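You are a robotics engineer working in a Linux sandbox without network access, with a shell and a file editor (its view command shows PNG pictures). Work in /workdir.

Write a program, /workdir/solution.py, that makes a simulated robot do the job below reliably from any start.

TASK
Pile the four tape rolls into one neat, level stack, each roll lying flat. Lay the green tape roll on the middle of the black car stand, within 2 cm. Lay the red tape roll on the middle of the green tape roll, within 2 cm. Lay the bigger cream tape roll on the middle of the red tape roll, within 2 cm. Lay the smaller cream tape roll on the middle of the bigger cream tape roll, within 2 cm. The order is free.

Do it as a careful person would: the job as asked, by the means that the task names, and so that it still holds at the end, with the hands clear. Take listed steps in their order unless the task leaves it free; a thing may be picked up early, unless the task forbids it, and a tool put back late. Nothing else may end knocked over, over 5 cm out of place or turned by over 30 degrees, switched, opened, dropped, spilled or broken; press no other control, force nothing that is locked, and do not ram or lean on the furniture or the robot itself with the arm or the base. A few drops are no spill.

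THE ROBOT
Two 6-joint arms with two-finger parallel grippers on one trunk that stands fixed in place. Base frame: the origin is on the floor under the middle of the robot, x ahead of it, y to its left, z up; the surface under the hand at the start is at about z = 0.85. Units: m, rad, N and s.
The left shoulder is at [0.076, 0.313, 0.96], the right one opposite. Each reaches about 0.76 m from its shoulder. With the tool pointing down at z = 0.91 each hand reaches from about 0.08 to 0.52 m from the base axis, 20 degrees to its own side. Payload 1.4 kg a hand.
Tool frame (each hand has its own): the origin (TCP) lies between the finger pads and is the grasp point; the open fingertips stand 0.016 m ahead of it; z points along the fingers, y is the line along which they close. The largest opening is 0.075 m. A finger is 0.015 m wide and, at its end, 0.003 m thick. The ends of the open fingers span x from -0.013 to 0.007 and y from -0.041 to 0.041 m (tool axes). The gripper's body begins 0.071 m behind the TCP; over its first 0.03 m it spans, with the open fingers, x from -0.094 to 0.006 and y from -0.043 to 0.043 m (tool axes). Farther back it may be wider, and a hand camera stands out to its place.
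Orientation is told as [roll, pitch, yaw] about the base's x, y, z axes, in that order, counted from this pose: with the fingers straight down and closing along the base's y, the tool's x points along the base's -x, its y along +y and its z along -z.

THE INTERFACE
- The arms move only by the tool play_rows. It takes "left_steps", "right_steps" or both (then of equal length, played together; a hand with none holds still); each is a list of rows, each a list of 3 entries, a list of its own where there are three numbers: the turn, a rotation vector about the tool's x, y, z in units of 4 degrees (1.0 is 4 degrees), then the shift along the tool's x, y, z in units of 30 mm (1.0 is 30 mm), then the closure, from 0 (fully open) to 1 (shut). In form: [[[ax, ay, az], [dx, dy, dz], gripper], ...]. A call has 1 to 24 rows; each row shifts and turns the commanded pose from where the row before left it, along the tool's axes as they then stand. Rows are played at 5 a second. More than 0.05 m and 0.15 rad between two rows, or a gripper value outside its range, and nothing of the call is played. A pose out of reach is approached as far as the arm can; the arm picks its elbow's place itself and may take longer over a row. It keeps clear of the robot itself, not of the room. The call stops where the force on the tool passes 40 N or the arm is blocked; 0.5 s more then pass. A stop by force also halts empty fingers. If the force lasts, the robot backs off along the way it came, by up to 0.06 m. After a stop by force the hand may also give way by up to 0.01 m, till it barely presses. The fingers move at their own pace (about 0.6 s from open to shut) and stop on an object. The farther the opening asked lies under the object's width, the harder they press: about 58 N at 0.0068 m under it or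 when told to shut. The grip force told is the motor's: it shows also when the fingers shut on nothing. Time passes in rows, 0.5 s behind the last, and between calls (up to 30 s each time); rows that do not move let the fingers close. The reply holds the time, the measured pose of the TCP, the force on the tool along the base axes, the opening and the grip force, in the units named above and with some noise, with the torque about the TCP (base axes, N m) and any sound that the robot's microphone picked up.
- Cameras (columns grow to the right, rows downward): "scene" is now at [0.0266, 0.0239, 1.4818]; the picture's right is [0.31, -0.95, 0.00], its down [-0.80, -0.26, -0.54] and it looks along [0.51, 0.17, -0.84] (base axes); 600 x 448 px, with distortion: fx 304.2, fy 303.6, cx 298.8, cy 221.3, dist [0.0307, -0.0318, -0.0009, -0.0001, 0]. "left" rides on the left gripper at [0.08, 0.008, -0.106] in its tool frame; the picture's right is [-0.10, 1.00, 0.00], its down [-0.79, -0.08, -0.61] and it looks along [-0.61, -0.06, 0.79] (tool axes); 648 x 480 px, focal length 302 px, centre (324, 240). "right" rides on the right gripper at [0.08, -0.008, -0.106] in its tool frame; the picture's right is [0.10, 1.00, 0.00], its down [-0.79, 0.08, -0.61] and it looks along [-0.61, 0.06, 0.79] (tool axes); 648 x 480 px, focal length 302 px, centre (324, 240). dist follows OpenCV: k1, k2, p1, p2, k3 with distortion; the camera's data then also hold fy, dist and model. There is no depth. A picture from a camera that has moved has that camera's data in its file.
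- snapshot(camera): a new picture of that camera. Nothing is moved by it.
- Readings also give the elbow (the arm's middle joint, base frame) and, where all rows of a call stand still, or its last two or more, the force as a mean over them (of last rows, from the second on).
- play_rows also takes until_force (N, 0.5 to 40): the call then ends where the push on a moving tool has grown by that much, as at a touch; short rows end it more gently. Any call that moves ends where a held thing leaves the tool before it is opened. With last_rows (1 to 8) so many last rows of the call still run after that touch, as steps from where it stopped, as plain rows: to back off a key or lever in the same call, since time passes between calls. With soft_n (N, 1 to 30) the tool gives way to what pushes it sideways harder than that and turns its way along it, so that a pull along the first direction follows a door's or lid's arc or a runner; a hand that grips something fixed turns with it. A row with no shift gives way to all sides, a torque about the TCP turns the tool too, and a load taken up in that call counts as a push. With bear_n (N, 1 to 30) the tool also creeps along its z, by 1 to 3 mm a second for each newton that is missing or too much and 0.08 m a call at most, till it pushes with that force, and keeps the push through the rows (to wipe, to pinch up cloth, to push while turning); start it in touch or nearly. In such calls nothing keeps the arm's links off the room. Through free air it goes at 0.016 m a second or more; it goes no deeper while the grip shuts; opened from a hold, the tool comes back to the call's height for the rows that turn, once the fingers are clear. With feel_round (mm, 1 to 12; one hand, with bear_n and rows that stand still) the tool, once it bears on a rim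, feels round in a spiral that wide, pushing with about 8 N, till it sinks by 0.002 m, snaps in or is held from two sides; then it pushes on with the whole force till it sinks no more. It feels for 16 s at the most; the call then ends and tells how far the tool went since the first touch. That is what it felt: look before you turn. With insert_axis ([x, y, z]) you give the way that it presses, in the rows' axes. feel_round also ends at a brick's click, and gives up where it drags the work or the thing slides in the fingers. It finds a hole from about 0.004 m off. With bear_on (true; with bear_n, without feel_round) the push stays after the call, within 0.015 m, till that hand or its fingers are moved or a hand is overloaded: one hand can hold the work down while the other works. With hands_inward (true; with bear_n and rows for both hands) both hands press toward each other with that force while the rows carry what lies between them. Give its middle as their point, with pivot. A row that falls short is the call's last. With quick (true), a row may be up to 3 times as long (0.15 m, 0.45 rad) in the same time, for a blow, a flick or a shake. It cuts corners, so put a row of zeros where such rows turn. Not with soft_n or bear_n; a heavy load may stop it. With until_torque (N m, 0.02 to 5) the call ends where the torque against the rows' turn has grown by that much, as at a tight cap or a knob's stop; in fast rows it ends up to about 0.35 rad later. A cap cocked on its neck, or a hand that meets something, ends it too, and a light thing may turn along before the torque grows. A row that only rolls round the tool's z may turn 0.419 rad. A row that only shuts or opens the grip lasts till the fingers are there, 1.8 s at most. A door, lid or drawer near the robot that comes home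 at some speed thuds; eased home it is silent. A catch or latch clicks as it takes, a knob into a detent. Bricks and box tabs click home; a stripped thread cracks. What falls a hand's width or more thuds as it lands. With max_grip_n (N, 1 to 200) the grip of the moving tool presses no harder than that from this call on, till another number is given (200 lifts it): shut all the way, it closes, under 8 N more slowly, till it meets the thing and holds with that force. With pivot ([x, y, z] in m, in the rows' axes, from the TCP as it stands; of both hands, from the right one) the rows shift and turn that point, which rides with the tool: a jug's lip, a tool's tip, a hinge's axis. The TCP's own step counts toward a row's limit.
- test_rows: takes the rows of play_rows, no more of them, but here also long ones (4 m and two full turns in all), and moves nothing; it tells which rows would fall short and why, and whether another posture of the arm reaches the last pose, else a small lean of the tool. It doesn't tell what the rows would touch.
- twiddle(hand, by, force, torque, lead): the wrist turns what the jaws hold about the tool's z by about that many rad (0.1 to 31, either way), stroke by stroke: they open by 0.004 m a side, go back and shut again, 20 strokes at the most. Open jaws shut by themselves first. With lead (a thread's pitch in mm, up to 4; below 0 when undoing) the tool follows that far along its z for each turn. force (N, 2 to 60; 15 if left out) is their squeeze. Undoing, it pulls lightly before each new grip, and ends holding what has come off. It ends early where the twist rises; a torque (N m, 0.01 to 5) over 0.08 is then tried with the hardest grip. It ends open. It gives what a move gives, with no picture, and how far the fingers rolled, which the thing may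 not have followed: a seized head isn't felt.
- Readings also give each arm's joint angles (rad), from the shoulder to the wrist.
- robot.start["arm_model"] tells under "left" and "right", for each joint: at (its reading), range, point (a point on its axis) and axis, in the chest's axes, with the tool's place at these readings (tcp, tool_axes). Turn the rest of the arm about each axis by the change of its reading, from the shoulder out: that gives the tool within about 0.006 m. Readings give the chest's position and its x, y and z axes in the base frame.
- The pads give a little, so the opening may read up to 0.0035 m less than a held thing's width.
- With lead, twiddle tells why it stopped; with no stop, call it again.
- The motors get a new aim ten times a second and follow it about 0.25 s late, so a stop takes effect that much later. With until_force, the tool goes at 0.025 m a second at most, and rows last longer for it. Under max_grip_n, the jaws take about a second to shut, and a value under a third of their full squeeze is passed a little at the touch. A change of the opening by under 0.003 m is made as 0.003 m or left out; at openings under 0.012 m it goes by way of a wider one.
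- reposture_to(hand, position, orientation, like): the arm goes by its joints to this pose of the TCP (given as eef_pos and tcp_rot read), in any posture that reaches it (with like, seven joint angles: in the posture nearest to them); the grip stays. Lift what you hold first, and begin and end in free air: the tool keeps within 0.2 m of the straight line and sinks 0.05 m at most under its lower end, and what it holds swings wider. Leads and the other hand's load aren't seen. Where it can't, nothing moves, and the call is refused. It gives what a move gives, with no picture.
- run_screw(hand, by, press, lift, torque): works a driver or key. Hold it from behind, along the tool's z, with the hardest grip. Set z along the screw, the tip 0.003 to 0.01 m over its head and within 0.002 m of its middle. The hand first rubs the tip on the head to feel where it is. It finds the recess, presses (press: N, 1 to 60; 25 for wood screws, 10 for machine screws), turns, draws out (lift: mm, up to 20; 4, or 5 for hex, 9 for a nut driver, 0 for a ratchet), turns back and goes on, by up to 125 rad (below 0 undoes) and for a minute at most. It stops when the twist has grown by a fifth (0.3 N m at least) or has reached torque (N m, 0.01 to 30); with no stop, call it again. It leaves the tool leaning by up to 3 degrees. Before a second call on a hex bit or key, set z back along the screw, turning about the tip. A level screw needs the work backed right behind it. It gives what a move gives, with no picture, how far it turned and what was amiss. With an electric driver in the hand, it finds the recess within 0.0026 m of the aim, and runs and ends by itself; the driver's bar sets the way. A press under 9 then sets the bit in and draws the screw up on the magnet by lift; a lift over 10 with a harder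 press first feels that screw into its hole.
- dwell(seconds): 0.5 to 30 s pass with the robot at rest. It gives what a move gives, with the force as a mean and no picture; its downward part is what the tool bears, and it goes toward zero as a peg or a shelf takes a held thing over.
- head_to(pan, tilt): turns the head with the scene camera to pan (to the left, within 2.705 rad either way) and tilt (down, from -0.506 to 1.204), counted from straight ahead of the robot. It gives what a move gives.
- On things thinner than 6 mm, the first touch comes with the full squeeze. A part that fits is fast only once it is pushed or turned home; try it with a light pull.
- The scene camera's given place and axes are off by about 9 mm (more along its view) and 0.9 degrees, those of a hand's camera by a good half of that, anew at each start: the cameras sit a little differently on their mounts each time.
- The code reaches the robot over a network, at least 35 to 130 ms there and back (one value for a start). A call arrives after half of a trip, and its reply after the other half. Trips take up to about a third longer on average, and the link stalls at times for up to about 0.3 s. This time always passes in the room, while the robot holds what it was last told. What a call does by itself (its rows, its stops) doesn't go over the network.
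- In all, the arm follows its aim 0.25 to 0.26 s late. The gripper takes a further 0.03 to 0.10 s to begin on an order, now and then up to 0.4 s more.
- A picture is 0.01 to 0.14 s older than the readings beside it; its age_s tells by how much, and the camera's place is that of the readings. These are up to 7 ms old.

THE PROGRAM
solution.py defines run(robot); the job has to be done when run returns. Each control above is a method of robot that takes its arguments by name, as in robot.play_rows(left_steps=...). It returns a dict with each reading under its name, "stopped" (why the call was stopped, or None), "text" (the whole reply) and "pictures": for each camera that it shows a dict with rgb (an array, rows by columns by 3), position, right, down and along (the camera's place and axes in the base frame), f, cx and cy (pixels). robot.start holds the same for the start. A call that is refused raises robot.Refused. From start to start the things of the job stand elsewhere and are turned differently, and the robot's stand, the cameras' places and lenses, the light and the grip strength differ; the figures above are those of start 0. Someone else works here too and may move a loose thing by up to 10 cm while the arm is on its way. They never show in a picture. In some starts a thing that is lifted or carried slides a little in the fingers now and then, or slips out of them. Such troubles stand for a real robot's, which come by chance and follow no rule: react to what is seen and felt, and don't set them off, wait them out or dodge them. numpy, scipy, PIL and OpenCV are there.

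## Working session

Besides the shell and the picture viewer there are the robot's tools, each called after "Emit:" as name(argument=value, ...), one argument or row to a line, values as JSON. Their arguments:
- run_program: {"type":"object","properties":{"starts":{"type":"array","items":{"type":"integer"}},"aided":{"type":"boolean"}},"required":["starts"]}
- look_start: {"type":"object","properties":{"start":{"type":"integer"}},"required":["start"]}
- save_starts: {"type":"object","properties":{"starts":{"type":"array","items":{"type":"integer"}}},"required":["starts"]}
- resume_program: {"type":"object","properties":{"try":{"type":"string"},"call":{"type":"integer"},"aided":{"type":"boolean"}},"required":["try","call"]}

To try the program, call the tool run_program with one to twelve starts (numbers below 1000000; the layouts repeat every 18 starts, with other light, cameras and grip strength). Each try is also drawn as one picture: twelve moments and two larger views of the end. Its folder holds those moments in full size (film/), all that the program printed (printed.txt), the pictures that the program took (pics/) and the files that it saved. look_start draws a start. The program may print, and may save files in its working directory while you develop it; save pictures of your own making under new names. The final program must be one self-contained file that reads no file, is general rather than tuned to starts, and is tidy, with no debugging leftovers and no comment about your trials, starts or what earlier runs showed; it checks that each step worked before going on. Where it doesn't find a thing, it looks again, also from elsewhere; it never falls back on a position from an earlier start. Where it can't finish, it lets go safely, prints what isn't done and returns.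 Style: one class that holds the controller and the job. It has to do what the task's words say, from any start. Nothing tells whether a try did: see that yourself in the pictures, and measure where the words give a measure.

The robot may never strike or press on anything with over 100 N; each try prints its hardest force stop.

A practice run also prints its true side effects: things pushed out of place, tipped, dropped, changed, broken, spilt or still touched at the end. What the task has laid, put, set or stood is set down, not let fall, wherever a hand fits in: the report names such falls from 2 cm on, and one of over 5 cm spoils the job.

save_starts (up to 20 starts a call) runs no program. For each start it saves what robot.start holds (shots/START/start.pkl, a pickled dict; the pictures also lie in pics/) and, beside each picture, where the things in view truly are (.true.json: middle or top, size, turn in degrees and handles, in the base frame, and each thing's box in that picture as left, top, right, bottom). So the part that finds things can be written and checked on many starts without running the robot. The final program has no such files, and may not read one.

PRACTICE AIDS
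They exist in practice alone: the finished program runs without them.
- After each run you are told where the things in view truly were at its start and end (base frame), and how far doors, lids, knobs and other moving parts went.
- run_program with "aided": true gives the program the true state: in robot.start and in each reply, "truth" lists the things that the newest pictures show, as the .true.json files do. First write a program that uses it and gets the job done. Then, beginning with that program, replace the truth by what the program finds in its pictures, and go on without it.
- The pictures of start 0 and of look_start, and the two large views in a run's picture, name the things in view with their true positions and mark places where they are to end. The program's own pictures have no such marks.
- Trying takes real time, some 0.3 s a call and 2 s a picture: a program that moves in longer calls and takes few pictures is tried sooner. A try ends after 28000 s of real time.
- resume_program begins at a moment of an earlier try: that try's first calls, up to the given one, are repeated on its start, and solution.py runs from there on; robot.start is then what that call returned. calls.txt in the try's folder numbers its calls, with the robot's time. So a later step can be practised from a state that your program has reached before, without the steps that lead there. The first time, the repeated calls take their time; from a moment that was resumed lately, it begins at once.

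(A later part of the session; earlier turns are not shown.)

Emit:
run_program(
  starts=[187,188,189,190,191,192,193,194,196,197,180,183],
  aided=false,
)

```text
start 187: the program ran to its end; ended at 312 s after 189 calls; force stops 0; side effects: none; picture: runs/027_start187/film.png
truly, at the start (base frame, m): insulating tape middle [0.444, 0.179, 0.859], turned -178.0 degrees; car stand middle [0.494, -0.036, 0.876], turned 83.0 degrees; insulating tape middle [0.586, 0.223, 0.859], turned -22.0 degrees; masking tape roll middle [0.681, 0.149, 0.864], turned 70.0 degrees; lining tape roll middle [0.646, -0.06, 0.856], turned -42.0 degrees; front left wheel middle [0.737, -0.302, 0.88], turned to -0.0 degrees (shut 0.0, open 360.0); suspension arm middle [0.764, -0.278, 0.874], turned to -0.0 degrees (shut 0.0, open 7.0); servo lead middle [0.771, -0.363, 0.861], turned to -0.0 degrees (shut 0.0, open 50.0); suspension arm middle [0.805, -0.229, 0.874], turned to -0.0 degrees (shut 0.0, open 7.0); spare wheel middle [0.615, 0.585, 0.863], turned -50.0 degrees; steering knuckle middle [0.818, -0.203, 0.881], turned to 0.0 degrees (shut 0.0, open 16.0); front right wheel middle [0.823, -0.198, 0.88], turned to 0.0 degrees (shut 0.0, open 360.0); used cable tie middle [0.631, 0.414, 0.852], turned -70.0 degrees; spare wheel middle [0.6, 0.675, 0.863], turned -90.0 degrees
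truly, at the end (base frame, m): insulating tape middle [0.494, -0.036, 0.911], turned 161.0 degrees; car stand middle [0.494, -0.036, 0.876], turned 83.0 degrees; insulating tape middle [0.496, -0.035, 0.93], turned -52.0 degrees; masking tape roll middle [0.493, -0.033, 0.954], turned 45.0 degrees; lining tape roll middle [0.494, -0.033, 0.974], turned -39.0 degrees; spare wheel middle [0.615, 0.585, 0.863], turned -50.0 degrees; spare shock absorber middle [0.654, 0.488, 0.856], turned -78.0 degrees; spare wheel middle [0.6, 0.675, 0.863], turned -90.0 degrees
truly, parts that move: front left wheel turns from 0 (shut) to 360 (open) degrees: -0 at the start, -0 to -0 on the way, -0 at the end; suspension arm turns from 0 (shut) to 7 (open) degrees: -0 at the start, -0 to -0 on the way, -0 at the end; servo lead turns from 0 (shut) to 50 (open) degrees: -0 at the start, -0 to -0 on the way, -0 at the end; suspension arm turns from 0 (shut) to 7 (open) degrees: -0 at the start, -0 to -0 on the way, -0 at the end; steering knuckle turns from 0 (shut) to 16 (open) degrees: 0 at the start, 0 to 0 on the way, 0 at the end; front right wheel turns from 0 (shut) to 360 (open) degrees: 0 at the start, 0 to 0 on the way, 0 at the end; pickup wheel turns from 0 (shut) to 360 (open) degrees: -0 at the start, -0 to -0 on the way, -0 at the end; pickup wheel turns from 0 (shut) to 360 (open) degrees: -0 at the start, -0 to -0 on the way, -0 at the end
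The green roll lies on the car stand, 1 mm off its middle.
The red roll lies on the green roll, 2 mm off its middle.
The big cream roll lies on the red roll, 2 mm off its middle.
Looking again: the small cream roll is not where it was.
The small cream roll lies on the big cream roll, 0 mm off its middle.
The four rolls are stacked on the car stand.

start 188: the program ran to its end; ended at 673 s after 479 calls; force stops 0; side effects: none; picture: runs/027_start188/film.png
truly, at the start (base frame, m): insulating tape middle [0.401, 0.208, 0.859], turned 129.0 degrees; car stand middle [0.341, -0.052, 0.876], turned 126.0 degrees; insulating tape middle [0.544, 0.236, 0.859], turned -10.0 degrees; masking tape roll middle [0.623, 0.169, 0.864], turned 44.0 degrees; lining tape roll middle [0.553, 0.078, 0.856], turned 81.0 degrees; front left wheel middle [0.687, -0.302, 0.88], turned to -0.0 degrees (shut 0.0, open 360.0); steering knuckle middle [0.692, -0.297, 0.881], turned to 0.0 degrees (shut 0.0, open 16.0); suspension arm middle [0.714, -0.278, 0.874], turned to -0.0 degrees (shut 0.0, open 7.0); servo lead middle [0.721, -0.363, 0.861], turned to -0.0 degrees (shut 0.0, open 50.0); suspension arm middle [0.755, -0.229, 0.874], turned to -0.0 degrees (shut 0.0, open 7.0); steering knuckle middle [0.768, -0.203, 0.881], turned to 0.0 degrees (shut 0.0, open 16.0); front right wheel middle [0.773, -0.198, 0.88], turned to 0.0 degrees (shut 0.0, open 360.0); rally car chassis middle [0.803, -0.31, 0.911], turned -39.0 degrees; battery pack middle [0.823, -0.285, 0.871], turned 141.0 degrees; pickup wheel middle [0.743, -0.044, 0.878], turned to -0.0 degrees (shut 0.0, open 360.0); rally car shell middle [0.752, -0.493, 0.89], turned -27.0 degrees
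truly, at the end (base frame, m): insulating tape middle [0.342, -0.049, 0.911], turned 100.0 degrees; car stand middle [0.342, -0.051, 0.876], turned 126.0 degrees; insulating tape middle [0.341, -0.049, 0.93], turned 13.0 degrees; masking tape roll middle [0.34, -0.048, 0.954], turned 7.0 degrees; lining tape roll middle [0.339, -0.049, 0.974], turned 54.0 degrees; spare wheel middle [0.565, 0.585, 0.863], turned -50.0 degrees; spare shock absorber middle [0.604, 0.488, 0.856], turned -78.0 degrees; M3 by 10 screw middle [0.563, -0.185, 0.852], turned 40.0 degrees; spare wheel middle [0.55, 0.675, 0.863], turned -90.0 degrees; spare shock absorber middle [0.663, 0.441, 0.856], turned -23.0 degrees; spare wheel middle [0.645, 0.55, 0.863], turned 30.0 degrees; M3 by 8 screw middle [0.576, -0.168, 0.852], turned -70.0 degrees
truly, parts that move: front left wheel turns from 0 (shut) to 360 (open) degrees: -0 at the start, -0 to -0 on the way, -0 at the end; steering knuckle turns from 0 (shut) to 16 (open) degrees: 0 at the start, 0 to 0 on the way, 0 at the end; suspension arm turns from 0 (shut) to 7 (open) degrees: -0 at the start, -0 to -0 on the way, -0 at the end; servo lead turns from 0 (shut) to 50 (open) degrees: -0 at the start, -0 to -0 on the way, -0 at the end; suspension arm turns from 0 (shut) to 7 (open) degrees: -0 at the start, -0 to -0 on the way, -0 at the end; steering knuckle turns from 0 (shut) to 16 (open) degrees: 0 at the start, 0 to 0 on the way, 0 at the end; front right wheel turns from 0 (shut) to 360 (open) degrees: 0 at the start, 0 to 0 on the way, 0 at the end; pickup wheel turns from 0 (shut) to 360 (open) degrees: -0 at the start, -0 to -0 on the way, -0 at the end
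Looking again: the green roll does not lie flat on the car stand.
Looking again: the car stand is not where it was.
Looking again: the car stand is not where it was.
Looking again: the car stand is not where it was.
The green roll lies on the car stand, 3 mm off its middle.
Looking again: the fingers don't get round the red roll.
Looking again: the green roll is not where it was.
The green roll is no longer seen in its place.
Looking again: the green roll is not to be seen.
The green roll lies on the car stand, 2 mm off its middle.
The red roll lies on the green roll, 1 mm off its middle.
The big cream roll lies on the red roll, 1 mm off its middle.
The small cream roll lies on the big cream roll, 1 mm off its middle.
The four rolls are stacked on the car stand.

start 189: the program ran to its end; ended at 229 s after 154 calls; force stops 0; side effects: none; picture: runs/027_start189/film.png
truly, at the start (base frame, m): insulating tape middle [0.33, 0.12, 0.859], turned -51.0 degrees; car stand middle [0.382, -0.134, 0.876], turned 100.0 degrees; insulating tape middle [0.517, 0.11, 0.859], turned 158.0 degrees; masking tape roll middle [0.659, -0.07, 0.864], turned -41.0 degrees; lining tape roll middle [0.594, -0.012, 0.856], turned 176.0 degrees; used cable tie middle [0.581, 0.364, 0.852], turned -70.0 degrees; used cable tie middle [0.611, 0.352, 0.852], turned -20.0 degrees; spare shock absorber middle [0.604, 0.438, 0.856], turned -78.0 degrees; used cable tie middle [0.641, 0.342, 0.852], turned 30.0 degrees; spare wheel middle [0.565, 0.535, 0.863], turned -50.0 degrees; spare shock absorber middle [0.663, 0.391, 0.856], turned -23.0 degrees
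truly, at the end (base frame, m): insulating tape middle [0.38, -0.136, 0.911], turned -81.0 degrees; car stand middle [0.382, -0.134, 0.876], turned 100.0 degrees; insulating tape middle [0.379, -0.134, 0.93], turned 123.0 degrees; masking tape roll middle [0.378, -0.136, 0.954], turned -35.0 degrees; lining tape roll middle [0.377, -0.135, 0.974], turned 154.0 degrees; spare wheel middle [0.565, 0.535, 0.863], turned -50.0 degrees; spare shock absorber middle [0.604, 0.438, 0.856], turned -78.0 degrees; spare wheel middle [0.55, 0.625, 0.863], turned -90.0 degrees; M3 by 10 screw middle [0.563, -0.235, 0.852], turned 40.0 degrees; M3 by 8 screw middle [0.576, -0.218, 0.852], turned -70.0 degrees; spare wheel middle [0.645, 0.5, 0.863], turned 30.0 degrees; spare shock absorber middle [0.663, 0.391, 0.856], turned -23.0 degrees; spare wheel middle [0.638, 0.605, 0.863], turned -10.0 degrees; front left wheel middle [0.687, -0.352, 0.88], turned to -0.0 degrees (shut 0.0, open 360.0)
truly, parts that move: front left wheel turns from 0 (shut) to 360 (open) degrees: -0 at the start, -0 to -0 on the way, -0 at the end; steering knuckle turns from 0 (shut) to 16 (open) degrees: 0 at the start, 0 to 0 on the way, 0 at the end; suspension arm turns from 0 (shut) to 7 (open) degrees: -0 at the start, -0 to -0 on the way, -0 at the end; suspension arm turns from 0 (shut) to 7 (open) degrees: -0 at the start, -0 to -0 on the way, -0 at the end; front right wheel turns from 0 (shut) to 360 (open) degrees: 0 at the start, 0 to 0 on the way, 0 at the end; servo lead turns from 0 (shut) to 50 (open) degrees: 0 at the start, 0 to 0 on the way, 0 at the end; servo lead turns from 0 (shut) to 50 (open) degrees: -0 at the start, -0 to -0 on the way, -0 at the end; servo lead turns from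 0 (shut) to 50 (open) degrees: -0 at the start, -0 to -0 on the way, -0 at the end
The green roll lies on the car stand, 2 mm off its middle.
The red roll lies on the green roll, 2 mm off its middle.
The big cream roll lies on the red roll, 1 mm off its middle.
The small cream roll lies on the big cream roll, 1 mm off its middle.
The four rolls are stacked on the car stand.

start 190: the program ran to its end; ended at 238 s after 152 calls; force stops 0; side effects: none; picture: runs/027_start190/film.png
truly, at the start (base frame, m): insulating tape middle [0.372, 0.03, 0.859], turned -93.0 degrees; car stand middle [0.435, -0.178, 0.876], turned 71.0 degrees; insulating tape middle [0.576, 0.098, 0.859], turned -79.0 degrees; masking tape roll middle [0.598, -0.026, 0.864], turned 110.0 degrees; lining tape roll middle [0.649, -0.17, 0.856], turned -131.0 degrees; used cable tie middle [0.631, 0.314, 0.852], turned -70.0 degrees; spare wheel middle [0.615, 0.485, 0.863], turned -50.0 degrees; spare shock absorber middle [0.654, 0.388, 0.856], turned -78.0 degrees; used cable tie middle [0.661, 0.302, 0.852], turned -20.0 degrees; spare wheel middle [0.6, 0.575, 0.863], turned -90.0 degrees; spare shock absorber middle [0.713, 0.341, 0.856], turned -23.0 degrees
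truly, at the end (base frame, m): insulating tape middle [0.433, -0.179, 0.911], turned -121.0 degrees; car stand middle [0.435, -0.178, 0.876], turned 71.0 degrees; insulating tape middle [0.436, -0.178, 0.93], turned -109.0 degrees; masking tape roll middle [0.435, -0.179, 0.954], turned 113.0 degrees; lining tape roll middle [0.436, -0.179, 0.974], turned -152.0 degrees; spare wheel middle [0.615, 0.485, 0.863], turned -50.0 degrees; spare wheel middle [0.6, 0.575, 0.863], turned -90.0 degrees; M3 by 10 screw middle [0.613, -0.285, 0.852], turned 40.0 degrees; M3 by 8 screw middle [0.626, -0.268, 0.852], turned -70.0 degrees; spare shock absorber middle [0.654, 0.388, 0.856], turned -78.0 degrees
truly, parts that move: pickup wheel turns from 0 (shut) to 360 (open) degrees: -0 at the start, -0 to -0 on the way, -0 at the end; front left wheel turns from 0 (shut) to 360 (open) degrees: -0 at the start, -0 to -0 on the way, -0 at the end; suspension arm turns from 0 (shut) to 7 (open) degrees: -0 at the start, -0 to -0 on the way, -0 at the end; suspension arm turns from 0 (shut) to 7 (open) degrees: -0 at the start, -0 to -0 on the way, -0 at the end; front right wheel turns from 0 (shut) to 360 (open) degrees: 0 at the start, 0 to 0 on the way, 0 at the end; steering knuckle turns from 0 (shut) to 16 (open) degrees: 0 at the start, 0 to 0 on the way, 0 at the end; pickup wheel turns from 0 (shut) to 360 (open) degrees: -0 at the start, -0 to -0 on the way, -0 at the end; pickup wheel turns from 0 (shut) to 360 (open) degrees: -0 at the start, -0 to -0 on the way, -0 at the end
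The green roll lies on the car stand, 0 mm off its middle.
The red roll lies on the green roll, 1 mm off its middle.
The big cream roll lies on the red roll, 2 mm off its middle.
The small cream roll lies on the big cream roll, 1 mm off its middle.
The four rolls are stacked on the car stand.

start 191: the program ran to its end; ended at 363 s after 221 calls; force stops 0; side effects: none; picture: runs/027_start191/film.png
truly, at the start (base frame, m): insulating tape middle [0.385, 0.1, 0.859], turned 23.0 degrees; car stand middle [0.495, -0.162, 0.876], turned 168.0 degrees; insulating tape middle [0.568, 0.132, 0.859], turned -95.0 degrees; masking tape roll middle [0.6, -0.071, 0.864], turned 174.0 degrees; lining tape roll middle [0.618, -0.003, 0.856], turned -82.0 degrees; spare wheel middle [0.615, 0.485, 0.863], turned -50.0 degrees; spare wheel middle [0.6, 0.575, 0.863], turned -90.0 degrees; spare shock absorber middle [0.654, 0.388, 0.856], turned -78.0 degrees; used cable tie middle [0.631, 0.314, 0.852], turned -70.0 degrees
truly, at the end (base frame, m): insulating tape middle [0.494, -0.164, 0.911], turned 2.0 degrees; car stand middle [0.495, -0.162, 0.876], turned 168.0 degrees; insulating tape middle [0.493, -0.166, 0.93], turned -139.0 degrees; masking tape roll middle [0.495, -0.166, 0.954], turned -165.0 degrees; lining tape roll middle [0.491, -0.166, 0.974], turned -81.0 degrees; spare wheel middle [0.615, 0.485, 0.863], turned -50.0 degrees; spare wheel middle [0.6, 0.575, 0.863], turned -90.0 degrees; spare shock absorber middle [0.654, 0.388, 0.856], turned -78.0 degrees
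truly, parts that move: pickup wheel turns from 0 (shut) to 360 (open) degrees: -0 at the start, -0 to -0 on the way, -0 at the end; pickup wheel turns from 0 (shut) to 360 (open) degrees: -0 at the start, -0 to -0 on the way, -0 at the end; front left wheel turns from 0 (shut) to 360 (open) degrees: -0 at the start, -0 to -0 on the way, -0 at the end; suspension arm turns from 0 (shut) to 7 (open) degrees: -0 at the start, -0 to -0 on the way, -0 at the end; front right wheel turns from 0 (shut) to 360 (open) degrees: 0 at the start, 0 to 0 on the way, 0 at the end; pickup wheel turns from 0 (shut) to 360 (open) degrees: -0 at the start, -0 to -0 on the way, -0 at the end; suspension arm turns from 0 (shut) to 7 (open) degrees: -0 at the start, -0 to -0 on the way, -0 at the end; steering knuckle turns from 0 (shut) to 16 (open) degrees: 0 at the start, 0 to 0 on the way, 0 at the end
Looking again: the green roll is not where it was.
The green roll lies on the car stand, 0 mm off its middle.
Looking again: the left arm doesn't bring the red roll over the stack.
The red roll lies on the green roll, 2 mm off its middle.
The big cream roll lies on the red roll, 1 mm off its middle.
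The small cream roll lies on the big cream roll, 2 mm off its middle.
The four rolls are stacked on the car stand.

start 192: the program ran to its end; ended at 225 s after 148 calls; force stops 0; side effects: none; picture: runs/027_start192/film.png
truly, at the start (base frame, m): insulating tape middle [0.438, 0.201, 0.859], turned -177.0 degrees; car stand middle [0.417, -0.097, 0.876], turned 156.0 degrees; insulating tape middle [0.544, 0.201, 0.859], turned 11.0 degrees; masking tape roll middle [0.582, 0.087, 0.864], turned -127.0 degrees; lining tape roll middle [0.621, -0.007, 0.856], turned -12.0 degrees; front left wheel middle [0.687, -0.302, 0.88], turned to -0.0 degrees (shut 0.0, open 360.0); suspension arm middle [0.714, -0.278, 0.874], turned to -0.0 degrees (shut 0.0, open 7.0); suspension arm middle [0.755, -0.229, 0.874], turned to -0.0 degrees (shut 0.0, open 7.0); spare wheel middle [0.565, 0.585, 0.863], turned -50.0 degrees; front right wheel middle [0.773, -0.198, 0.88], turned to 0.0 degrees (shut 0.0, open 360.0); rally car chassis middle [0.803, -0.31, 0.911], turned -39.0 degrees; spare wheel middle [0.55, 0.675, 0.863], turned -90.0 degrees; used cable tie middle [0.581, 0.414, 0.852], turned -70.0 degrees; spare shock absorber middle [0.604, 0.488, 0.856], turned -78.0 degrees; rally car shell middle [0.752, -0.493, 0.89], turned -27.0 degrees; battery pack middle [0.823, -0.285, 0.871], turned 141.0 degrees
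truly, at the end (base frame, m): insulating tape middle [0.418, -0.095, 0.911], turned 150.0 degrees; car stand middle [0.417, -0.097, 0.876], turned 156.0 degrees; insulating tape middle [0.42, -0.096, 0.93], turned -25.0 degrees; masking tape roll middle [0.422, -0.095, 0.954], turned -153.0 degrees; lining tape roll middle [0.422, -0.094, 0.974], turned -30.0 degrees; spare wheel middle [0.565, 0.585, 0.863], turned -50.0 degrees; spare shock absorber middle [0.604, 0.488, 0.856], turned -78.0 degrees; spare wheel middle [0.55, 0.675, 0.863], turned -90.0 degrees; M3 by 10 screw middle [0.563, -0.185, 0.852], turned 40.0 degrees; spare shock absorber middle [0.663, 0.441, 0.856], turned -23.0 degrees; spare wheel middle [0.645, 0.55, 0.863], turned 30.0 degrees; M3 by 8 screw middle [0.576, -0.168, 0.852], turned -70.0 degrees
truly, parts that move: front left wheel turns from 0 (shut) to 360 (open) degrees: -0 at the start, -0 to -0 on the way, -0 at the end; suspension arm turns from 0 (shut) to 7 (open) degrees: -0 at the start, -0 to -0 on the way, -0 at the end; suspension arm turns from 0 (shut) to 7 (open) degrees: -0 at the start, -0 to -0 on the way, -0 at the end; front right wheel turns from 0 (shut) to 360 (open) degrees: 0 at the start, 0 to 0 on the way, 0 at the end; pickup wheel turns from 0 (shut) to 360 (open) degrees: -0 at the start, -0 to -0 on the way, -0 at the end; pickup wheel turns from 0 (shut) to 360 (open) degrees: -0 at the start, -0 to -0 on the way, -0 at the end; pickup wheel turns from 0 (shut) to 360 (open) degrees: -0 at the start, -0 to -0 on the way, -0 at the end; steering knuckle turns from 0 (shut) to 16 (open) degrees: 0 at the start, 0 to 0 on the way, 0 at the end
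The green roll lies on the car stand, 4 mm off its middle.
The red roll lies on the green roll, 1 mm off its middle.
The big cream roll lies on the red roll, 3 mm off its middle.
The small cream roll lies on the big cream roll, 1 mm off its middle.
The four rolls are stacked on the car stand.

start 193: the program ran to its end; ended at 210 s after 145 calls; force stops 0; side effects: none; picture: runs/027_start193/film.png
truly, at the start (base frame, m): insulating tape middle [0.391, 0.133, 0.859], turned 91.0 degrees; car stand middle [0.334, -0.048, 0.876], turned -113.0 degrees; insulating tape middle [0.483, 0.162, 0.859], turned -143.0 degrees; masking tape roll middle [0.667, 0.127, 0.864], turned -176.0 degrees; lining tape roll middle [0.574, -0.113, 0.856], turned 66.0 degrees; M3 by 10 screw middle [0.563, -0.235, 0.852], turned 40.0 degrees; M3 by 8 screw middle [0.576, -0.218, 0.852], turned -70.0 degrees; front left wheel middle [0.687, -0.352, 0.88], turned to -0.0 degrees (shut 0.0, open 360.0); steering knuckle middle [0.692, -0.347, 0.881], turned to 0.0 degrees (shut 0.0, open 16.0); suspension arm middle [0.714, -0.328, 0.874], turned to -0.0 degrees (shut 0.0, open 7.0); suspension arm middle [0.755, -0.279, 0.874], turned to -0.0 degrees (shut 0.0, open 7.0); steering knuckle middle [0.768, -0.253, 0.881], turned to 0.0 degrees (shut 0.0, open 16.0); front right wheel middle [0.773, -0.248, 0.88], turned to 0.0 degrees (shut 0.0, open 360.0); M3 by 12 screw middle [0.655, -0.001, 0.852], turned -15.0 degrees; pickup wheel middle [0.743, -0.094, 0.878], turned to -0.0 degrees (shut 0.0, open 360.0); M3 by 8 screw middle [0.636, 0.028, 0.852], turned 70.0 degrees
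truly, at the end (base frame, m): insulating tape middle [0.335, -0.046, 0.911], turned 66.0 degrees; car stand middle [0.334, -0.048, 0.876], turned -113.0 degrees; insulating tape middle [0.336, -0.049, 0.93], turned -177.0 degrees; masking tape roll middle [0.337, -0.048, 0.954], turned 147.0 degrees; lining tape roll middle [0.336, -0.049, 0.974], turned 84.0 degrees; spare wheel middle [0.565, 0.535, 0.863], turned -50.0 degrees; spare shock absorber middle [0.604, 0.438, 0.856], turned -78.0 degrees; spare wheel middle [0.55, 0.625, 0.863], turned -90.0 degrees; spare wheel middle [0.645, 0.5, 0.863], turned 30.0 degrees; spare shock absorber middle [0.663, 0.391, 0.856], turned -23.0 degrees; spare wheel middle [0.638, 0.605, 0.863], turned -10.0 degrees; front left wheel middle [0.687, -0.352, 0.88], turned to -0.0 degrees (shut 0.0, open 360.0)
truly, parts that move: front left wheel turns from 0 (shut) to 360 (open) degrees: -0 at the start, -0 to -0 on the way, -0 at the end; steering knuckle turns from 0 (shut) to 16 (open) degrees: 0 at the start, 0 to 0 on the way, 0 at the end; suspension arm turns from 0 (shut) to 7 (open) degrees: -0 at the start, -0 to -0 on the way, -0 at the end; suspension arm turns from 0 (shut) to 7 (open) degrees: -0 at the start, -0 to -0 on the way, -0 at the end; steering knuckle turns from 0 (shut) to 16 (open) degrees: 0 at the start, 0 to 0 on the way, 0 at the end; front right wheel turns from 0 (shut) to 360 (open) degrees: 0 at the start, 0 to 0 on the way, 0 at the end; pickup wheel turns from 0 (shut) to 360 (open) degrees: -0 at the start, -0 to -0 on the way, -0 at the end; steering knuckle turns from 0 (shut) to 16 (open) degrees: 0 at the start, 0 to 0 on the way, 0 at the end
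The green roll lies on the car stand, 1 mm off its middle.
The red roll lies on the green roll, 3 mm off its middle.
The big cream roll lies on the red roll, 1 mm off its middle.
The small cream roll lies on the big cream roll, 1 mm off its middle.
The four rolls are stacked on the car stand.

start 194: the program ran to its end; ended at 290 s after 190 calls; force stops 0; side effects: none; picture: runs/027_start194/film.png
truly, at the start (base frame, m): insulating tape middle [0.476, 0.16, 0.859], turned 9.0 degrees; car stand middle [0.479, -0.048, 0.876], turned 93.0 degrees; insulating tape middle [0.59, 0.207, 0.859], turned -16.0 degrees; masking tape roll middle [0.669, 0.219, 0.864], turned 148.0 degrees; lining tape roll middle [0.709, -0.086, 0.856], turned -17.0 degrees; front left wheel middle [0.737, -0.302, 0.88], turned to -0.0 degrees (shut 0.0, open 360.0); suspension arm middle [0.764, -0.278, 0.874], turned to -0.0 degrees (shut 0.0, open 7.0); servo lead middle [0.771, -0.363, 0.861], turned to -0.0 degrees (shut 0.0, open 50.0); spare wheel middle [0.615, 0.585, 0.863], turned -50.0 degrees; steering knuckle middle [0.818, -0.203, 0.881], turned to 0.0 degrees (shut 0.0, open 16.0); front right wheel middle [0.823, -0.198, 0.88], turned to 0.0 degrees (shut 0.0, open 360.0); used cable tie middle [0.631, 0.414, 0.852], turned -70.0 degrees; spare wheel middle [0.6, 0.675, 0.863], turned -90.0 degrees
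truly, at the end (base frame, m): insulating tape middle [0.479, -0.05, 0.911], turned -17.0 degrees; car stand middle [0.479, -0.048, 0.876], turned 94.0 degrees; insulating tape middle [0.481, -0.051, 0.93], turned -50.0 degrees; masking tape roll middle [0.482, -0.052, 0.954], turned 113.0 degrees; lining tape roll middle [0.484, -0.049, 0.974], turned -7.0 degrees; spare wheel middle [0.615, 0.585, 0.863], turned -50.0 degrees; spare shock absorber middle [0.654, 0.488, 0.856], turned -78.0 degrees; spare wheel middle [0.6, 0.675, 0.863], turned -90.0 degrees
truly, parts that move: front left wheel turns from 0 (shut) to 360 (open) degrees: -0 at the start, -0 to -0 on the way, -0 at the end; suspension arm turns from 0 (shut) to 7 (open) degrees: -0 at the start, -0 to -0 on the way, -0 at the end; servo lead turns from 0 (shut) to 50 (open) degrees: -0 at the start, -0 to -0 on the way, -0 at the end; steering knuckle turns from 0 (shut) to 16 (open) degrees: 0 at the start, 0 to 0 on the way, 0 at the end; front right wheel turns from 0 (shut) to 360 (open) degrees: 0 at the start, 0 to 0 on the way, 0 at the end; pickup wheel turns from 0 (shut) to 360 (open) degrees: -0 at the start, -0 to -0 on the way, -0 at the end; pickup wheel turns from 0 (shut) to 360 (open) degrees: -0 at the start, -0 to -0 on the way, -0 at the end; pickup wheel turns from 0 (shut) to 360 (open) degrees: -0 at the start, -0 to -0 on the way, -0 at the end
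The green roll lies on the car stand, 2 mm off its middle.
The red roll lies on the green roll, 2 mm off its middle.
The big cream roll lies on the red roll, 0 mm off its middle.
The small cream roll lies on the big cream roll, 3 mm off its middle.
The four rolls are stacked on the car stand.

start 196: the program ran to its end; ended at 221 s after 145 calls; force stops 0; side effects: none; picture: runs/027_start196/film.png
truly, at the start (base frame, m): insulating tape middle [0.407, 0.128, 0.859], turned -64.0 degrees; car stand middle [0.368, -0.057, 0.876], turned 163.0 degrees; insulating tape middle [0.534, 0.178, 0.859], turned -1.0 degrees; masking tape roll middle [0.556, 0.042, 0.864], turned -83.0 degrees; lining tape roll middle [0.657, -0.161, 0.856], turned 58.0 degrees; M3 by 10 screw middle [0.563, -0.235, 0.852], turned 40.0 degrees; M3 by 8 screw middle [0.576, -0.218, 0.852], turned -70.0 degrees; spare shock absorber middle [0.663, 0.391, 0.856], turned -23.0 degrees; spare wheel middle [0.565, 0.535, 0.863], turned -50.0 degrees; front left wheel middle [0.687, -0.352, 0.88], turned to -0.0 degrees (shut 0.0, open 360.0); suspension arm middle [0.714, -0.328, 0.874], turned to -0.0 degrees (shut 0.0, open 7.0); spare wheel middle [0.645, 0.5, 0.863], turned 30.0 degrees; servo lead middle [0.721, -0.413, 0.861], turned to -0.0 degrees (shut 0.0, open 50.0); servo lead middle [0.735, -0.405, 0.888], turned to 0.0 degrees (shut 0.0, open 50.0); spare wheel middle [0.55, 0.625, 0.863], turned -90.0 degrees; M3 by 8 screw middle [0.636, 0.028, 0.852], turned 70.0 degrees
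truly, at the end (base frame, m): insulating tape middle [0.372, -0.055, 0.911], turned -89.0 degrees; car stand middle [0.368, -0.057, 0.876], turned 163.0 degrees; insulating tape middle [0.373, -0.056, 0.93], turned -36.0 degrees; masking tape roll middle [0.375, -0.055, 0.954], turned -106.0 degrees; lining tape roll middle [0.374, -0.057, 0.974], turned 81.0 degrees; spare wheel middle [0.565, 0.535, 0.863], turned -50.0 degrees; spare shock absorber middle [0.604, 0.438, 0.856], turned -78.0 degrees; spare wheel middle [0.55, 0.625, 0.863], turned -90.0 degrees; spare wheel middle [0.645, 0.5, 0.863], turned 30.0 degrees; spare shock absorber middle [0.663, 0.391, 0.856], turned -23.0 degrees; spare wheel middle [0.638, 0.605, 0.863], turned -10.0 degrees; front left wheel middle [0.687, -0.352, 0.88], turned to -0.0 degrees (shut 0.0, open 360.0); steering knuckle middle [0.692, -0.347, 0.881], turned to 0.0 degrees (shut 0.0, open 16.0)
truly, parts that move: front left wheel turns from 0 (shut) to 360 (open) degrees: -0 at the start, -0 to -0 on the way, -0 at the end; suspension arm turns from 0 (shut) to 7 (open) degrees: -0 at the start, -0 to -0 on the way, -0 at the end; servo lead turns from 0 (shut) to 50 (open) degrees: -0 at the start, -0 to -0 on the way, -0 at the end; servo lead turns from 0 (shut) to 50 (open) degrees: 0 at the start, 0 to 0 on the way, 0 at the end; front right wheel turns from 0 (shut) to 360 (open) degrees: 0 at the start, 0 to 0 on the way, 0 at the end; pickup wheel turns from 0 (shut) to 360 (open) degrees: -0 at the start, -0 to -0 on the way, -0 at the end; steering knuckle turns from 0 (shut) to 16 (open) degrees: 0 at the start, 0 to 0 on the way, 0 at the end; pickup wheel turns from 0 (shut) to 360 (open) degrees: -0 at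 the start, -0 to -0 on the way, -0 at the end
The green roll lies on the car stand, 1 mm off its middle.
The red roll lies on the green roll, 2 mm off its middle.
The big cream roll lies on the red roll, 2 mm off its middle.
The small cream roll lies on the big cream roll, 2 mm off its middle.
The four rolls are stacked on the car stand.

start 197: the program ran to its end; ended at 266 s after 180 calls; force stops 0; side effects: none; picture: runs/027_start197/film.png
truly, at the start (base frame, m): insulating tape middle [0.417, 0.208, 0.859], turned -127.0 degrees; car stand middle [0.434, 0.021, 0.876], turned 162.0 degrees; insulating tape middle [0.573, 0.176, 0.859], turned -96.0 degrees; masking tape roll middle [0.686, 0.15, 0.864], turned -158.0 degrees; lining tape roll middle [0.678, -0.047, 0.856], turned -128.0 degrees; front left wheel middle [0.787, -0.302, 0.88], turned to -0.0 degrees (shut 0.0, open 360.0); steering knuckle middle [0.792, -0.297, 0.881], turned to 0.0 degrees (shut 0.0, open 16.0); suspension arm middle [0.814, -0.278, 0.874], turned to -0.0 degrees (shut 0.0, open 7.0); servo lead middle [0.821, -0.363, 0.861], turned to -0.0 degrees (shut 0.0, open 50.0)
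truly, at the end (base frame, m): insulating tape middle [0.438, 0.024, 0.911], turned -148.0 degrees; car stand middle [0.434, 0.021, 0.876], turned 162.0 degrees; insulating tape middle [0.435, 0.027, 0.93], turned -127.0 degrees; masking tape roll middle [0.432, 0.03, 0.954], turned 155.0 degrees; lining tape roll middle [0.434, 0.032, 0.974], turned -109.0 degrees
truly, parts that move: front left wheel turns from 0 (shut) to 360 (open) degrees: -0 at the start, -0 to -0 on the way, -0 at the end; steering knuckle turns from 0 (shut) to 16 (open) degrees: 0 at the start, 0 to 0 on the way, 0 at the end; suspension arm turns from 0 (shut) to 7 (open) degrees: -0 at the start, -0 to -0 on the way, -0 at the end; servo lead turns from 0 (shut) to 50 (open) degrees: -0 at the start, -0 to -0 on the way, -0 at the end; pickup wheel turns from 0 (shut) to 360 (open) degrees: -0 at the start, -0 to -0 on the way, -0 at the end; pickup wheel turns from 0 (shut) to 360 (open) degrees: -0 at the start, -0 to -0 on the way, -0 at the end; pickup wheel turns from 0 (shut) to 360 (open) degrees: -0 at the start, -0 to -0 on the way, -0 at the end; front right wheel turns from 0 (shut) to 360 (open) degrees: 0 at the start, 0 to 0 on the way, 0 at the end
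The green roll lies on the car stand, 3 mm off its middle.
The red roll lies on the green roll, 5 mm off its middle.
Looking again: the big cream roll is not where it was.
The big cream roll lies on the red roll, 2 mm off its middle.
The small cream roll lies on the big cream roll, 1 mm off its middle.
The four rolls are stacked on the car stand.

start 180: the program ran to its end; ended at 215 s after 137 calls; force stops 0; side effects: none; picture: runs/027_start180/film.png
truly, at the start (base frame, m): insulating tape middle [0.419, 0.176, 0.859], turned 130.0 degrees; car stand middle [0.474, -0.004, 0.876], turned 24.0 degrees; insulating tape middle [0.534, 0.21, 0.859], turned -52.0 degrees; masking tape roll middle [0.599, 0.036, 0.864], turned 51.0 degrees; lining tape roll middle [0.621, -0.097, 0.856], turned 148.0 degrees; front left wheel middle [0.737, -0.302, 0.88], turned to -0.0 degrees (shut 0.0, open 360.0); suspension arm middle [0.764, -0.278, 0.874], turned to -0.0 degrees (shut 0.0, open 7.0); servo lead middle [0.771, -0.363, 0.861], turned to -0.0 degrees (shut 0.0, open 50.0); suspension arm middle [0.805, -0.229, 0.874], turned to -0.0 degrees (shut 0.0, open 7.0); spare wheel middle [0.615, 0.585, 0.863], turned -50.0 degrees; front right wheel middle [0.823, -0.198, 0.88], turned to 0.0 degrees (shut 0.0, open 360.0); spare wheel middle [0.6, 0.675, 0.863], turned -90.0 degrees
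truly, at the end (base frame, m): insulating tape middle [0.471, -0.003, 0.911], turned 113.0 degrees; car stand middle [0.474, -0.004, 0.876], turned 24.0 degrees; insulating tape middle [0.472, -0.003, 0.93], turned -77.0 degrees; masking tape roll middle [0.472, -0.003, 0.954], turned 53.0 degrees; lining tape roll middle [0.471, -0.002, 0.974], turned 164.0 degrees; spare wheel middle [0.615, 0.585, 0.863], turned -50.0 degrees; spare shock absorber middle [0.654, 0.488, 0.856], turned -78.0 degrees; spare wheel middle [0.6, 0.675, 0.863], turned -90.0 degrees
truly, parts that move: front left wheel turns from 0 (shut) to 360 (open) degrees: -0 at the start, -0 to -0 on the way, -0 at the end; suspension arm turns from 0 (shut) to 7 (open) degrees: -0 at the start, -0 to -0 on the way, -0 at the end; servo lead turns from 0 (shut) to 50 (open) degrees: -0 at the start, -0 to -0 on the way, -0 at the end; suspension arm turns from 0 (shut) to 7 (open) degrees: -0 at the start, -0 to -0 on the way, -0 at the end; front right wheel turns from 0 (shut) to 360 (open) degrees: 0 at the start, 0 to 0 on the way, 0 at the end; pickup wheel turns from 0 (shut) to 360 (open) degrees: -0 at the start, -0 to -0 on the way, -0 at the end; pickup wheel turns from 0 (shut) to 360 (open) degrees: -0 at the start, -0 to -0 on the way, -0 at the end; suspension arm turns from 0 (shut) to 7 (open) degrees: -0 at the start, -0 to -0 on the way, -0 at the end
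The green roll lies on the car stand, 2 mm off its middle.
The red roll lies on the green roll, 0 mm off its middle.
The big cream roll lies on the red roll, 0 mm off its middle.
The small cream roll lies on the big cream roll, 2 mm off its middle.
The four rolls are stacked on the car stand.

start 183: the program ran to its end; ended at 261 s after 180 calls; force stops 0; side effects: none; picture: runs/027_start183/film.png
truly, at the start (base frame, m): insulating tape middle [0.452, 0.253, 0.859], turned 152.0 degrees; car stand middle [0.37, 0.056, 0.876], turned 130.0 degrees; insulating tape middle [0.543, 0.217, 0.859], turned 86.0 degrees; masking tape roll middle [0.568, 0.026, 0.864], turned 176.0 degrees; lining tape roll middle [0.625, -0.006, 0.856], turned -92.0 degrees; M3 by 10 screw middle [0.563, -0.185, 0.852], turned 40.0 degrees; front left wheel middle [0.687, -0.302, 0.88], turned to -0.0 degrees (shut 0.0, open 360.0); steering knuckle middle [0.692, -0.297, 0.881], turned to 0.0 degrees (shut 0.0, open 16.0); suspension arm middle [0.714, -0.278, 0.874], turned to -0.0 degrees (shut 0.0, open 7.0); suspension arm middle [0.755, -0.229, 0.874], turned to -0.0 degrees (shut 0.0, open 7.0); steering knuckle middle [0.768, -0.203, 0.881], turned to 0.0 degrees (shut 0.0, open 16.0); front right wheel middle [0.773, -0.198, 0.88], turned to 0.0 degrees (shut 0.0, open 360.0); rally car chassis middle [0.803, -0.31, 0.911], turned -39.0 degrees; rally car shell middle [0.752, -0.493, 0.89], turned -27.0 degrees; battery pack middle [0.823, -0.285, 0.871], turned 141.0 degrees; pickup wheel middle [0.743, -0.044, 0.878], turned to -0.0 degrees (shut 0.0, open 360.0)
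truly, at the end (base frame, m): insulating tape middle [0.372, 0.056, 0.911], turned 126.0 degrees; car stand middle [0.37, 0.056, 0.876], turned 130.0 degrees; insulating tape middle [0.371, 0.057, 0.93], turned 59.0 degrees; masking tape roll middle [0.372, 0.058, 0.954], turned -179.0 degrees; lining tape roll middle [0.372, 0.056, 0.974], turned -70.0 degrees; spare wheel middle [0.565, 0.585, 0.863], turned -50.0 degrees; spare shock absorber middle [0.604, 0.488, 0.856], turned -78.0 degrees; spare wheel middle [0.55, 0.675, 0.863], turned -90.0 degrees; spare wheel middle [0.645, 0.55, 0.863], turned 30.0 degrees; spare shock absorber middle [0.663, 0.441, 0.856], turned -23.0 degrees; M3 by 8 screw middle [0.576, -0.168, 0.852], turned -70.0 degrees
truly, parts that move: front left wheel turns from 0 (shut) to 360 (open) degrees: -0 at the start, -0 to -0 on the way, -0 at the end; steering knuckle turns from 0 (shut) to 16 (open) degrees: 0 at the start, 0 to 0 on the way, 0 at the end; suspension arm turns from 0 (shut) to 7 (open) degrees: -0 at the start, -0 to -0 on the way, -0 at the end; suspension arm turns from 0 (shut) to 7 (open) degrees: -0 at the start, -0 to -0 on the way, -0 at the end; steering knuckle turns from 0 (shut) to 16 (open) degrees: 0 at the start, 0 to 0 on the way, 0 at the end; front right wheel turns from 0 (shut) to 360 (open) degrees: 0 at the start, 0 to 0 on the way, 0 at the end; pickup wheel turns from 0 (shut) to 360 (open) degrees: -0 at the start, -0 to -0 on the way, -0 at the end; pickup wheel turns from 0 (shut) to 360 (open) degrees: -0 at the start, -0 to -0 on the way, -0 at the end
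The green roll lies on the car stand, 1 mm off its middle.
Looking again: the red roll slipped out of the fingers.
The red roll lies on the green roll, 2 mm off its middle.
The big cream roll lies on the red roll, 1 mm off its middle.
The small cream roll lies on the big cream roll, 1 mm off its middle.
The four rolls are stacked on the car stand.
```

```bash
cd /workdir && ls runs/027_start188 runs/027_start188/pics | head -150 && cat dev/raw2.py && head -c 1500 runs/027_start188/calls.txt
```

```text
runs/027_start188:
calls.txt
film
film.png
pics
printed.txt
solution.py

runs/027_start188/pics:
000_left.json
000_left.png
000_right.json
000_right.png
000_scene.json
000_scene.png
007_scene.json
007_scene.png
011_left.json
011_left.png
013_left.json
013_left.png
017_left.json
017_left.png
020_left.json
020_left.png
022_left.json
022_left.png
026_left.json
026_left.png
029_left.json
029_left.png
033_left.json
033_left.png
038_left.json
038_left.png
040_left.json
040_left.png
046_left.json
046_left.png
050_scene.json
050_scene.png
054_left.json
054_left.png
060_left.json
060_left.png
064_left.json
064_left.png
066_left.json
066_left.png
070_left.json
070_left.png
072_left.json
072_left.png
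075_scene.json
075_scene.png
078_left.json
078_left.png
081_scene.json
081_scene.png
103_scene.json
103_scene.png
107_right.json
107_right.png
112_right.json
112_right.png
115_right.json
115_right.png
119_right.json
119_right.png
123_right.json
123_right.png
128_right.json
128_right.png
132_right.json
132_right.png
136_right.json
136_right.png
140_right.json
140_right.png
142_right.json
142_right.png
146_right.json
146_right.png
150_scene.json
150_scene.png
153_scene.json
153_scene.png
156_scene.json
156_scene.png
158_left.json
158_left.png
160_left.json
160_left.png
163_left.json
163_left.png
166_right.json
166_right.png
168_right.json
168_right.png
173_right.json
173_right.png
177_right.json
177_right.png
179_right.json
179_right.png
185_right.json
185_right.png
190_scene.json
190_scene.png
193_scene.json
193_scene.png
196_scene.json
196_scene.png
199_left.json
199_left.png
202_left.json
202_left.png
207_left.json
207_left.png
209_left.json
209_left.png
211_left.json
211_left.png
214_left.json
214_left.png
236_scene.json
236_scene.png
239_scene.json
239_scene.png
242_scene.json
242_scene.png
245_right.json
245_right.png
250_right.json
250_right.png
255_right.json
255_right.png
259_right.json
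259_right.png
263_right.json
263_right.png
267_right.json
267_right.png
271_right.json
271_right.png
277_scene.json
277_scene.png
280_scene.json
280_scene.png
283_scene.json
import sys,cv2,glob,numpy as np
ims=[]
for a in sys.argv[2:]:
    s,k=a.split(':'); im=cv2.imread(glob.glob(f'runs/{sys.argv[1]}_start{s}/pics/{int(k):03d}_*.png')[0])
    c=cv2.resize(im,(388,288),interpolation=cv2.INTER_AREA);cv2.putText(c,a,(5,22),0,.7,(0,255,255),2);ims.append(c)
while len(ims)%4 and len(ims)>4: ims.append(ims[0]*0)
cv2.imwrite('/tmp/h.png',np.vstack([np.hstack(ims[i:i+4]) for i in range(0,len(ims),4)]))
1 2.2 s play_rows
2 3.8 s play_rows
3 5.9 s play_rows
4 7.2 s head_to
5 8.2 s dwell
6 8.3 s snapshot
7 13.1 s play_rows
8 15.7 s play_rows
9 15.7 s snapshot
10 18.1 s play_rows
11 18.2 s snapshot
12 20.2 s play_rows
13 22.2 s play_rows
14 22.2 s snapshot
15 23.4 s play_rows
16 24.4 s play_rows
17 24.4 s snapshot
18 26.5 s play_rows
19 26.5 s snapshot
20 29.1 s play_rows
21 30.9 s play_rows
22 30.9 s snapshot
23 35.5 s play_rows
24 35.6 s snapshot
25 37.9 s play_rows
26 38.9 s play_rows
27 39.8 s play_rows
28 39.9 s snapshot
29 41.5 s play_rows
30 42.6 s play_rows
31 43.6 s play_rows
32 43.6 s snapshot
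33 45.1 s play_rows
34 45.1 s snapshot
35 46.3 s play_rows
36 47.3 s play_rows
37 48.8 s play_rows
38 50.8 s play_rows
39 50.9 s snapshot
40 52.7 s play_rows
41 57.7 s play_rows
42 57.7 s snapshot
43 62.0 s play_rows
44 66.5 s play_rows
45 66.6 s snapshot
46 68.5 s play_rows
47 70.3 s play_rows
48 71.5 s play_rows
49 72.6 s play_rows
50 72.7 s snapshot
51 74.2 s play_rows
52 75.4 s play_rows
53 76.4 s play_rows
54 76.4 s snapshot
55 77.4 s play_rows
56 77.5 s snapshot
57 79.7 s play_rows
58 81.6 s play_rows
59 81.7 s snapshot
60 82.7 s play_rows
61 82.8 s snapshot
62 88.1 s play_rows
63 88.2 s snapshot
64 96.0 s play_rows
65 96.0 s snapshot
66 101.4 s play_rows
67 101.5 s snapshot
68 108.2 s play_rows
69 109.8 s play_rows
70 110.7 s play_rows
71 111.7 s play_rows
72 112.6 s play_rows
73 113.6 s play_rows
74 114.5 s play_rows
75 115.5 s play_rows
76 116.5 s play_rows
77 117.4 s p
```

View /workdir/runs/027_start188/film.png

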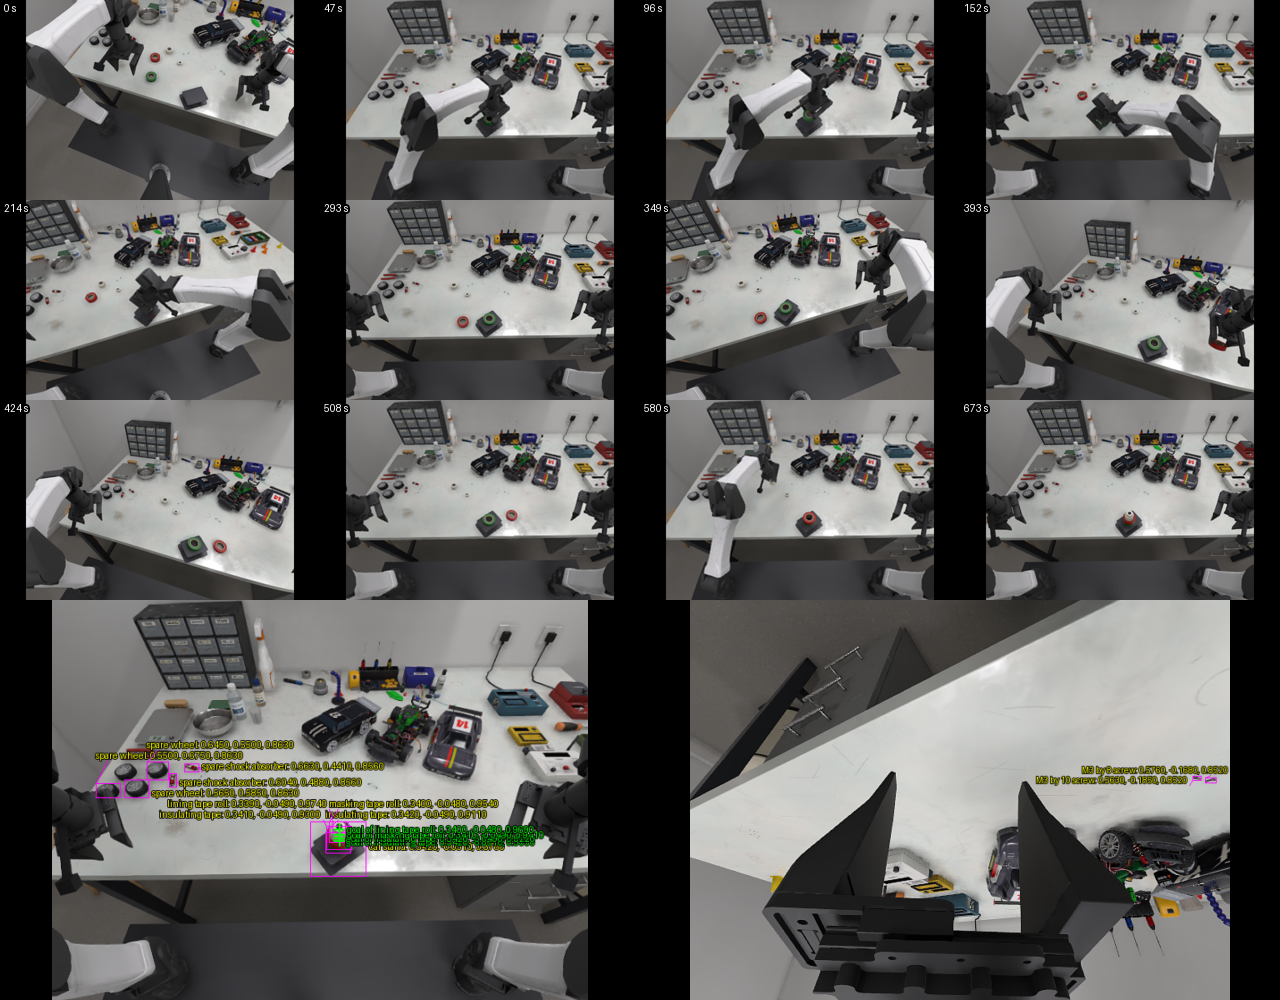

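```bash
cd /workdir && python dev/raw2.py 027 188:29 188:33 188:38 188:40 188:46 188:50 188:72 188:75 188:78 188:81 188:103 188:123 188:128 188:140 188:142 188:146 && cp /tmp/h.png /tmp/h1.png && ls runs/027_start188/pics/*.png | xargs -n1 basename | tr '\n' ' '; cat dev/replay.py
```

```text
000_left.png 000_right.png 000_scene.png 007_scene.png 011_left.png 013_left.png 017_left.png 020_left.png 022_left.png 026_left.png 029_left.png 033_left.png 038_left.png 040_left.png 046_left.png 050_scene.png 054_left.png 060_left.png 064_left.png 066_left.png 070_left.png 072_left.png 075_scene.png 078_left.png 081_scene.png 103_scene.png 107_right.png 112_right.png 115_right.png 119_right.png 123_right.png 128_right.png 132_right.png 136_right.png 140_right.png 142_right.png 146_right.png 150_scene.png 153_scene.png 156_scene.png 158_left.png 160_left.png 163_left.png 166_right.png 168_right.png 173_right.png 177_right.png 179_right.png 185_right.png 190_scene.png 193_scene.png 196_scene.png 199_left.png 202_left.png 207_left.png 209_left.png 211_left.png 214_left.png 236_scene.png 239_scene.png 242_scene.png 245_right.png 250_right.png 255_right.png 259_right.png 263_right.png 267_right.png 271_right.png 277_scene.png 280_scene.png 283_scene.png 286_right.png 291_right.png 294_right.png 298_right.png 301_right.png 304_right.png 309_scene.png 312_scene.png 315_scene.png 334_scene.png 337_scene.png 340_scene.png 342_left.png 344_left.png 346_left.png 349_right.png 351_right.png 353_right.png 358_scene.png 361_left.png 366_left.png 369_left.png 372_left.png 375_left.png 378_left.png 382_left.png 385_left.png 387_left.png 391_left.png 395_left.png 399_scene.png 402_right.png 405_right.png 409_right.png 412_right.png 414_right.png 418_right.png 421_right.png 426_right.png 429_scene.png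 432_left.png 437_left.png 441_left.png 445_left.png 447_left.png 451_left.png 454_left.png 458_left.png 460_left.png 463_left.png 468_left.png 471_scene.png 474_left.png 478_left.png 482_left.png 486_left.png 489_left.png 493_left.png 497_left.png 500_left.png 502_left.png 504_left.png 508_left.png 511_left.png 513_left.png 517_left.png 520_scene.png import sys,pickle,json,time,types,glob,copy
exec(open('dev/core.py').read())
np.set_printoptions(precision=4,suppress=True,linewidth=170)
mm=lambda v:np.round(np.asarray(v)*1e3,1)
def pic(f):
    p=json.load(open(f[:-4]+'.json')); p=dict(p.get('camera',p)) if isinstance(p.get('camera'),dict) else p
    p['rgb']=cv2.imread(f)[...,::-1].copy(); return p
_c={}
def load(run):
    if run not in _c:
        fs=[f for f in sorted(glob.glob(f'runs/{run}/pics/*.png'),key=lambda f:int(f.split('/')[-1].split('_')[0])) if not f.split('/')[-1].startswith('000')]
        _c[run]=(pickle.load(open(f'runs/{run}/log.pkl','rb')),fs)
    return _c[run]
def at(run,k):
    L,fs=load(run); l=copy.deepcopy(L[k-1])
    t=TapeStacker.__new__(TapeStacker)
    t.state=l['state'];t.hands=l['hands'];t.held=l['held'];t.things=l['things'];t.stack=l['stack'];t.scene_shifts=l['shifts'];t.false_leads=[];t.lost=set();t.failed_ways=[];t.fallen=set();t.tries=dict.fromkeys(ORDER,0)
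    v=t.make_view(pic(fs[k-1]),None if l['cam']=='scene' else l['cam'])
    if l['cam']=='scene' and t.scene_shifts: v['position']=v['position']+np.median(t.scene_shifts,axis=0)
    return t,v,l
def show(t,v,things,half=60,z=4):
    im=np.clip(v['image'][...,::-1]*190,0,255).astype(np.uint8)
    c=np.clip(t.project(v,things[0]['at']).astype(int),half,np.array(im.shape[1::-1])-half)
    im=cv2.resize(im[c[1]-half:c[1]+half,c[0]-half:c[0]+half],None,fx=z,fy=z,interpolation=cv2.INTER_CUBIC)
    for th,col in zip(things,[(255,0,255),(255,255,0),(0,255,0)]):
        P=t.outline(v,th)[0];u=t.project(v,P);ok=t.visible(v,P[None],u[None])[0]
        for x in (u[ok]-c+half+0.5)*z-0.5: cv2.circle(im,tuple(np.round(x).astype(int).tolist()),1,col,-1)
    return im
def sheet(ims,n=3):
    while len(ims)%n and len(ims)>n: ims.append(ims[0]*0)
    cv2.imwrite('/tmp/h.png',np.vstack([np.hstack(ims[i:i+n]) for i in range(0,len(ims),n)]))
```

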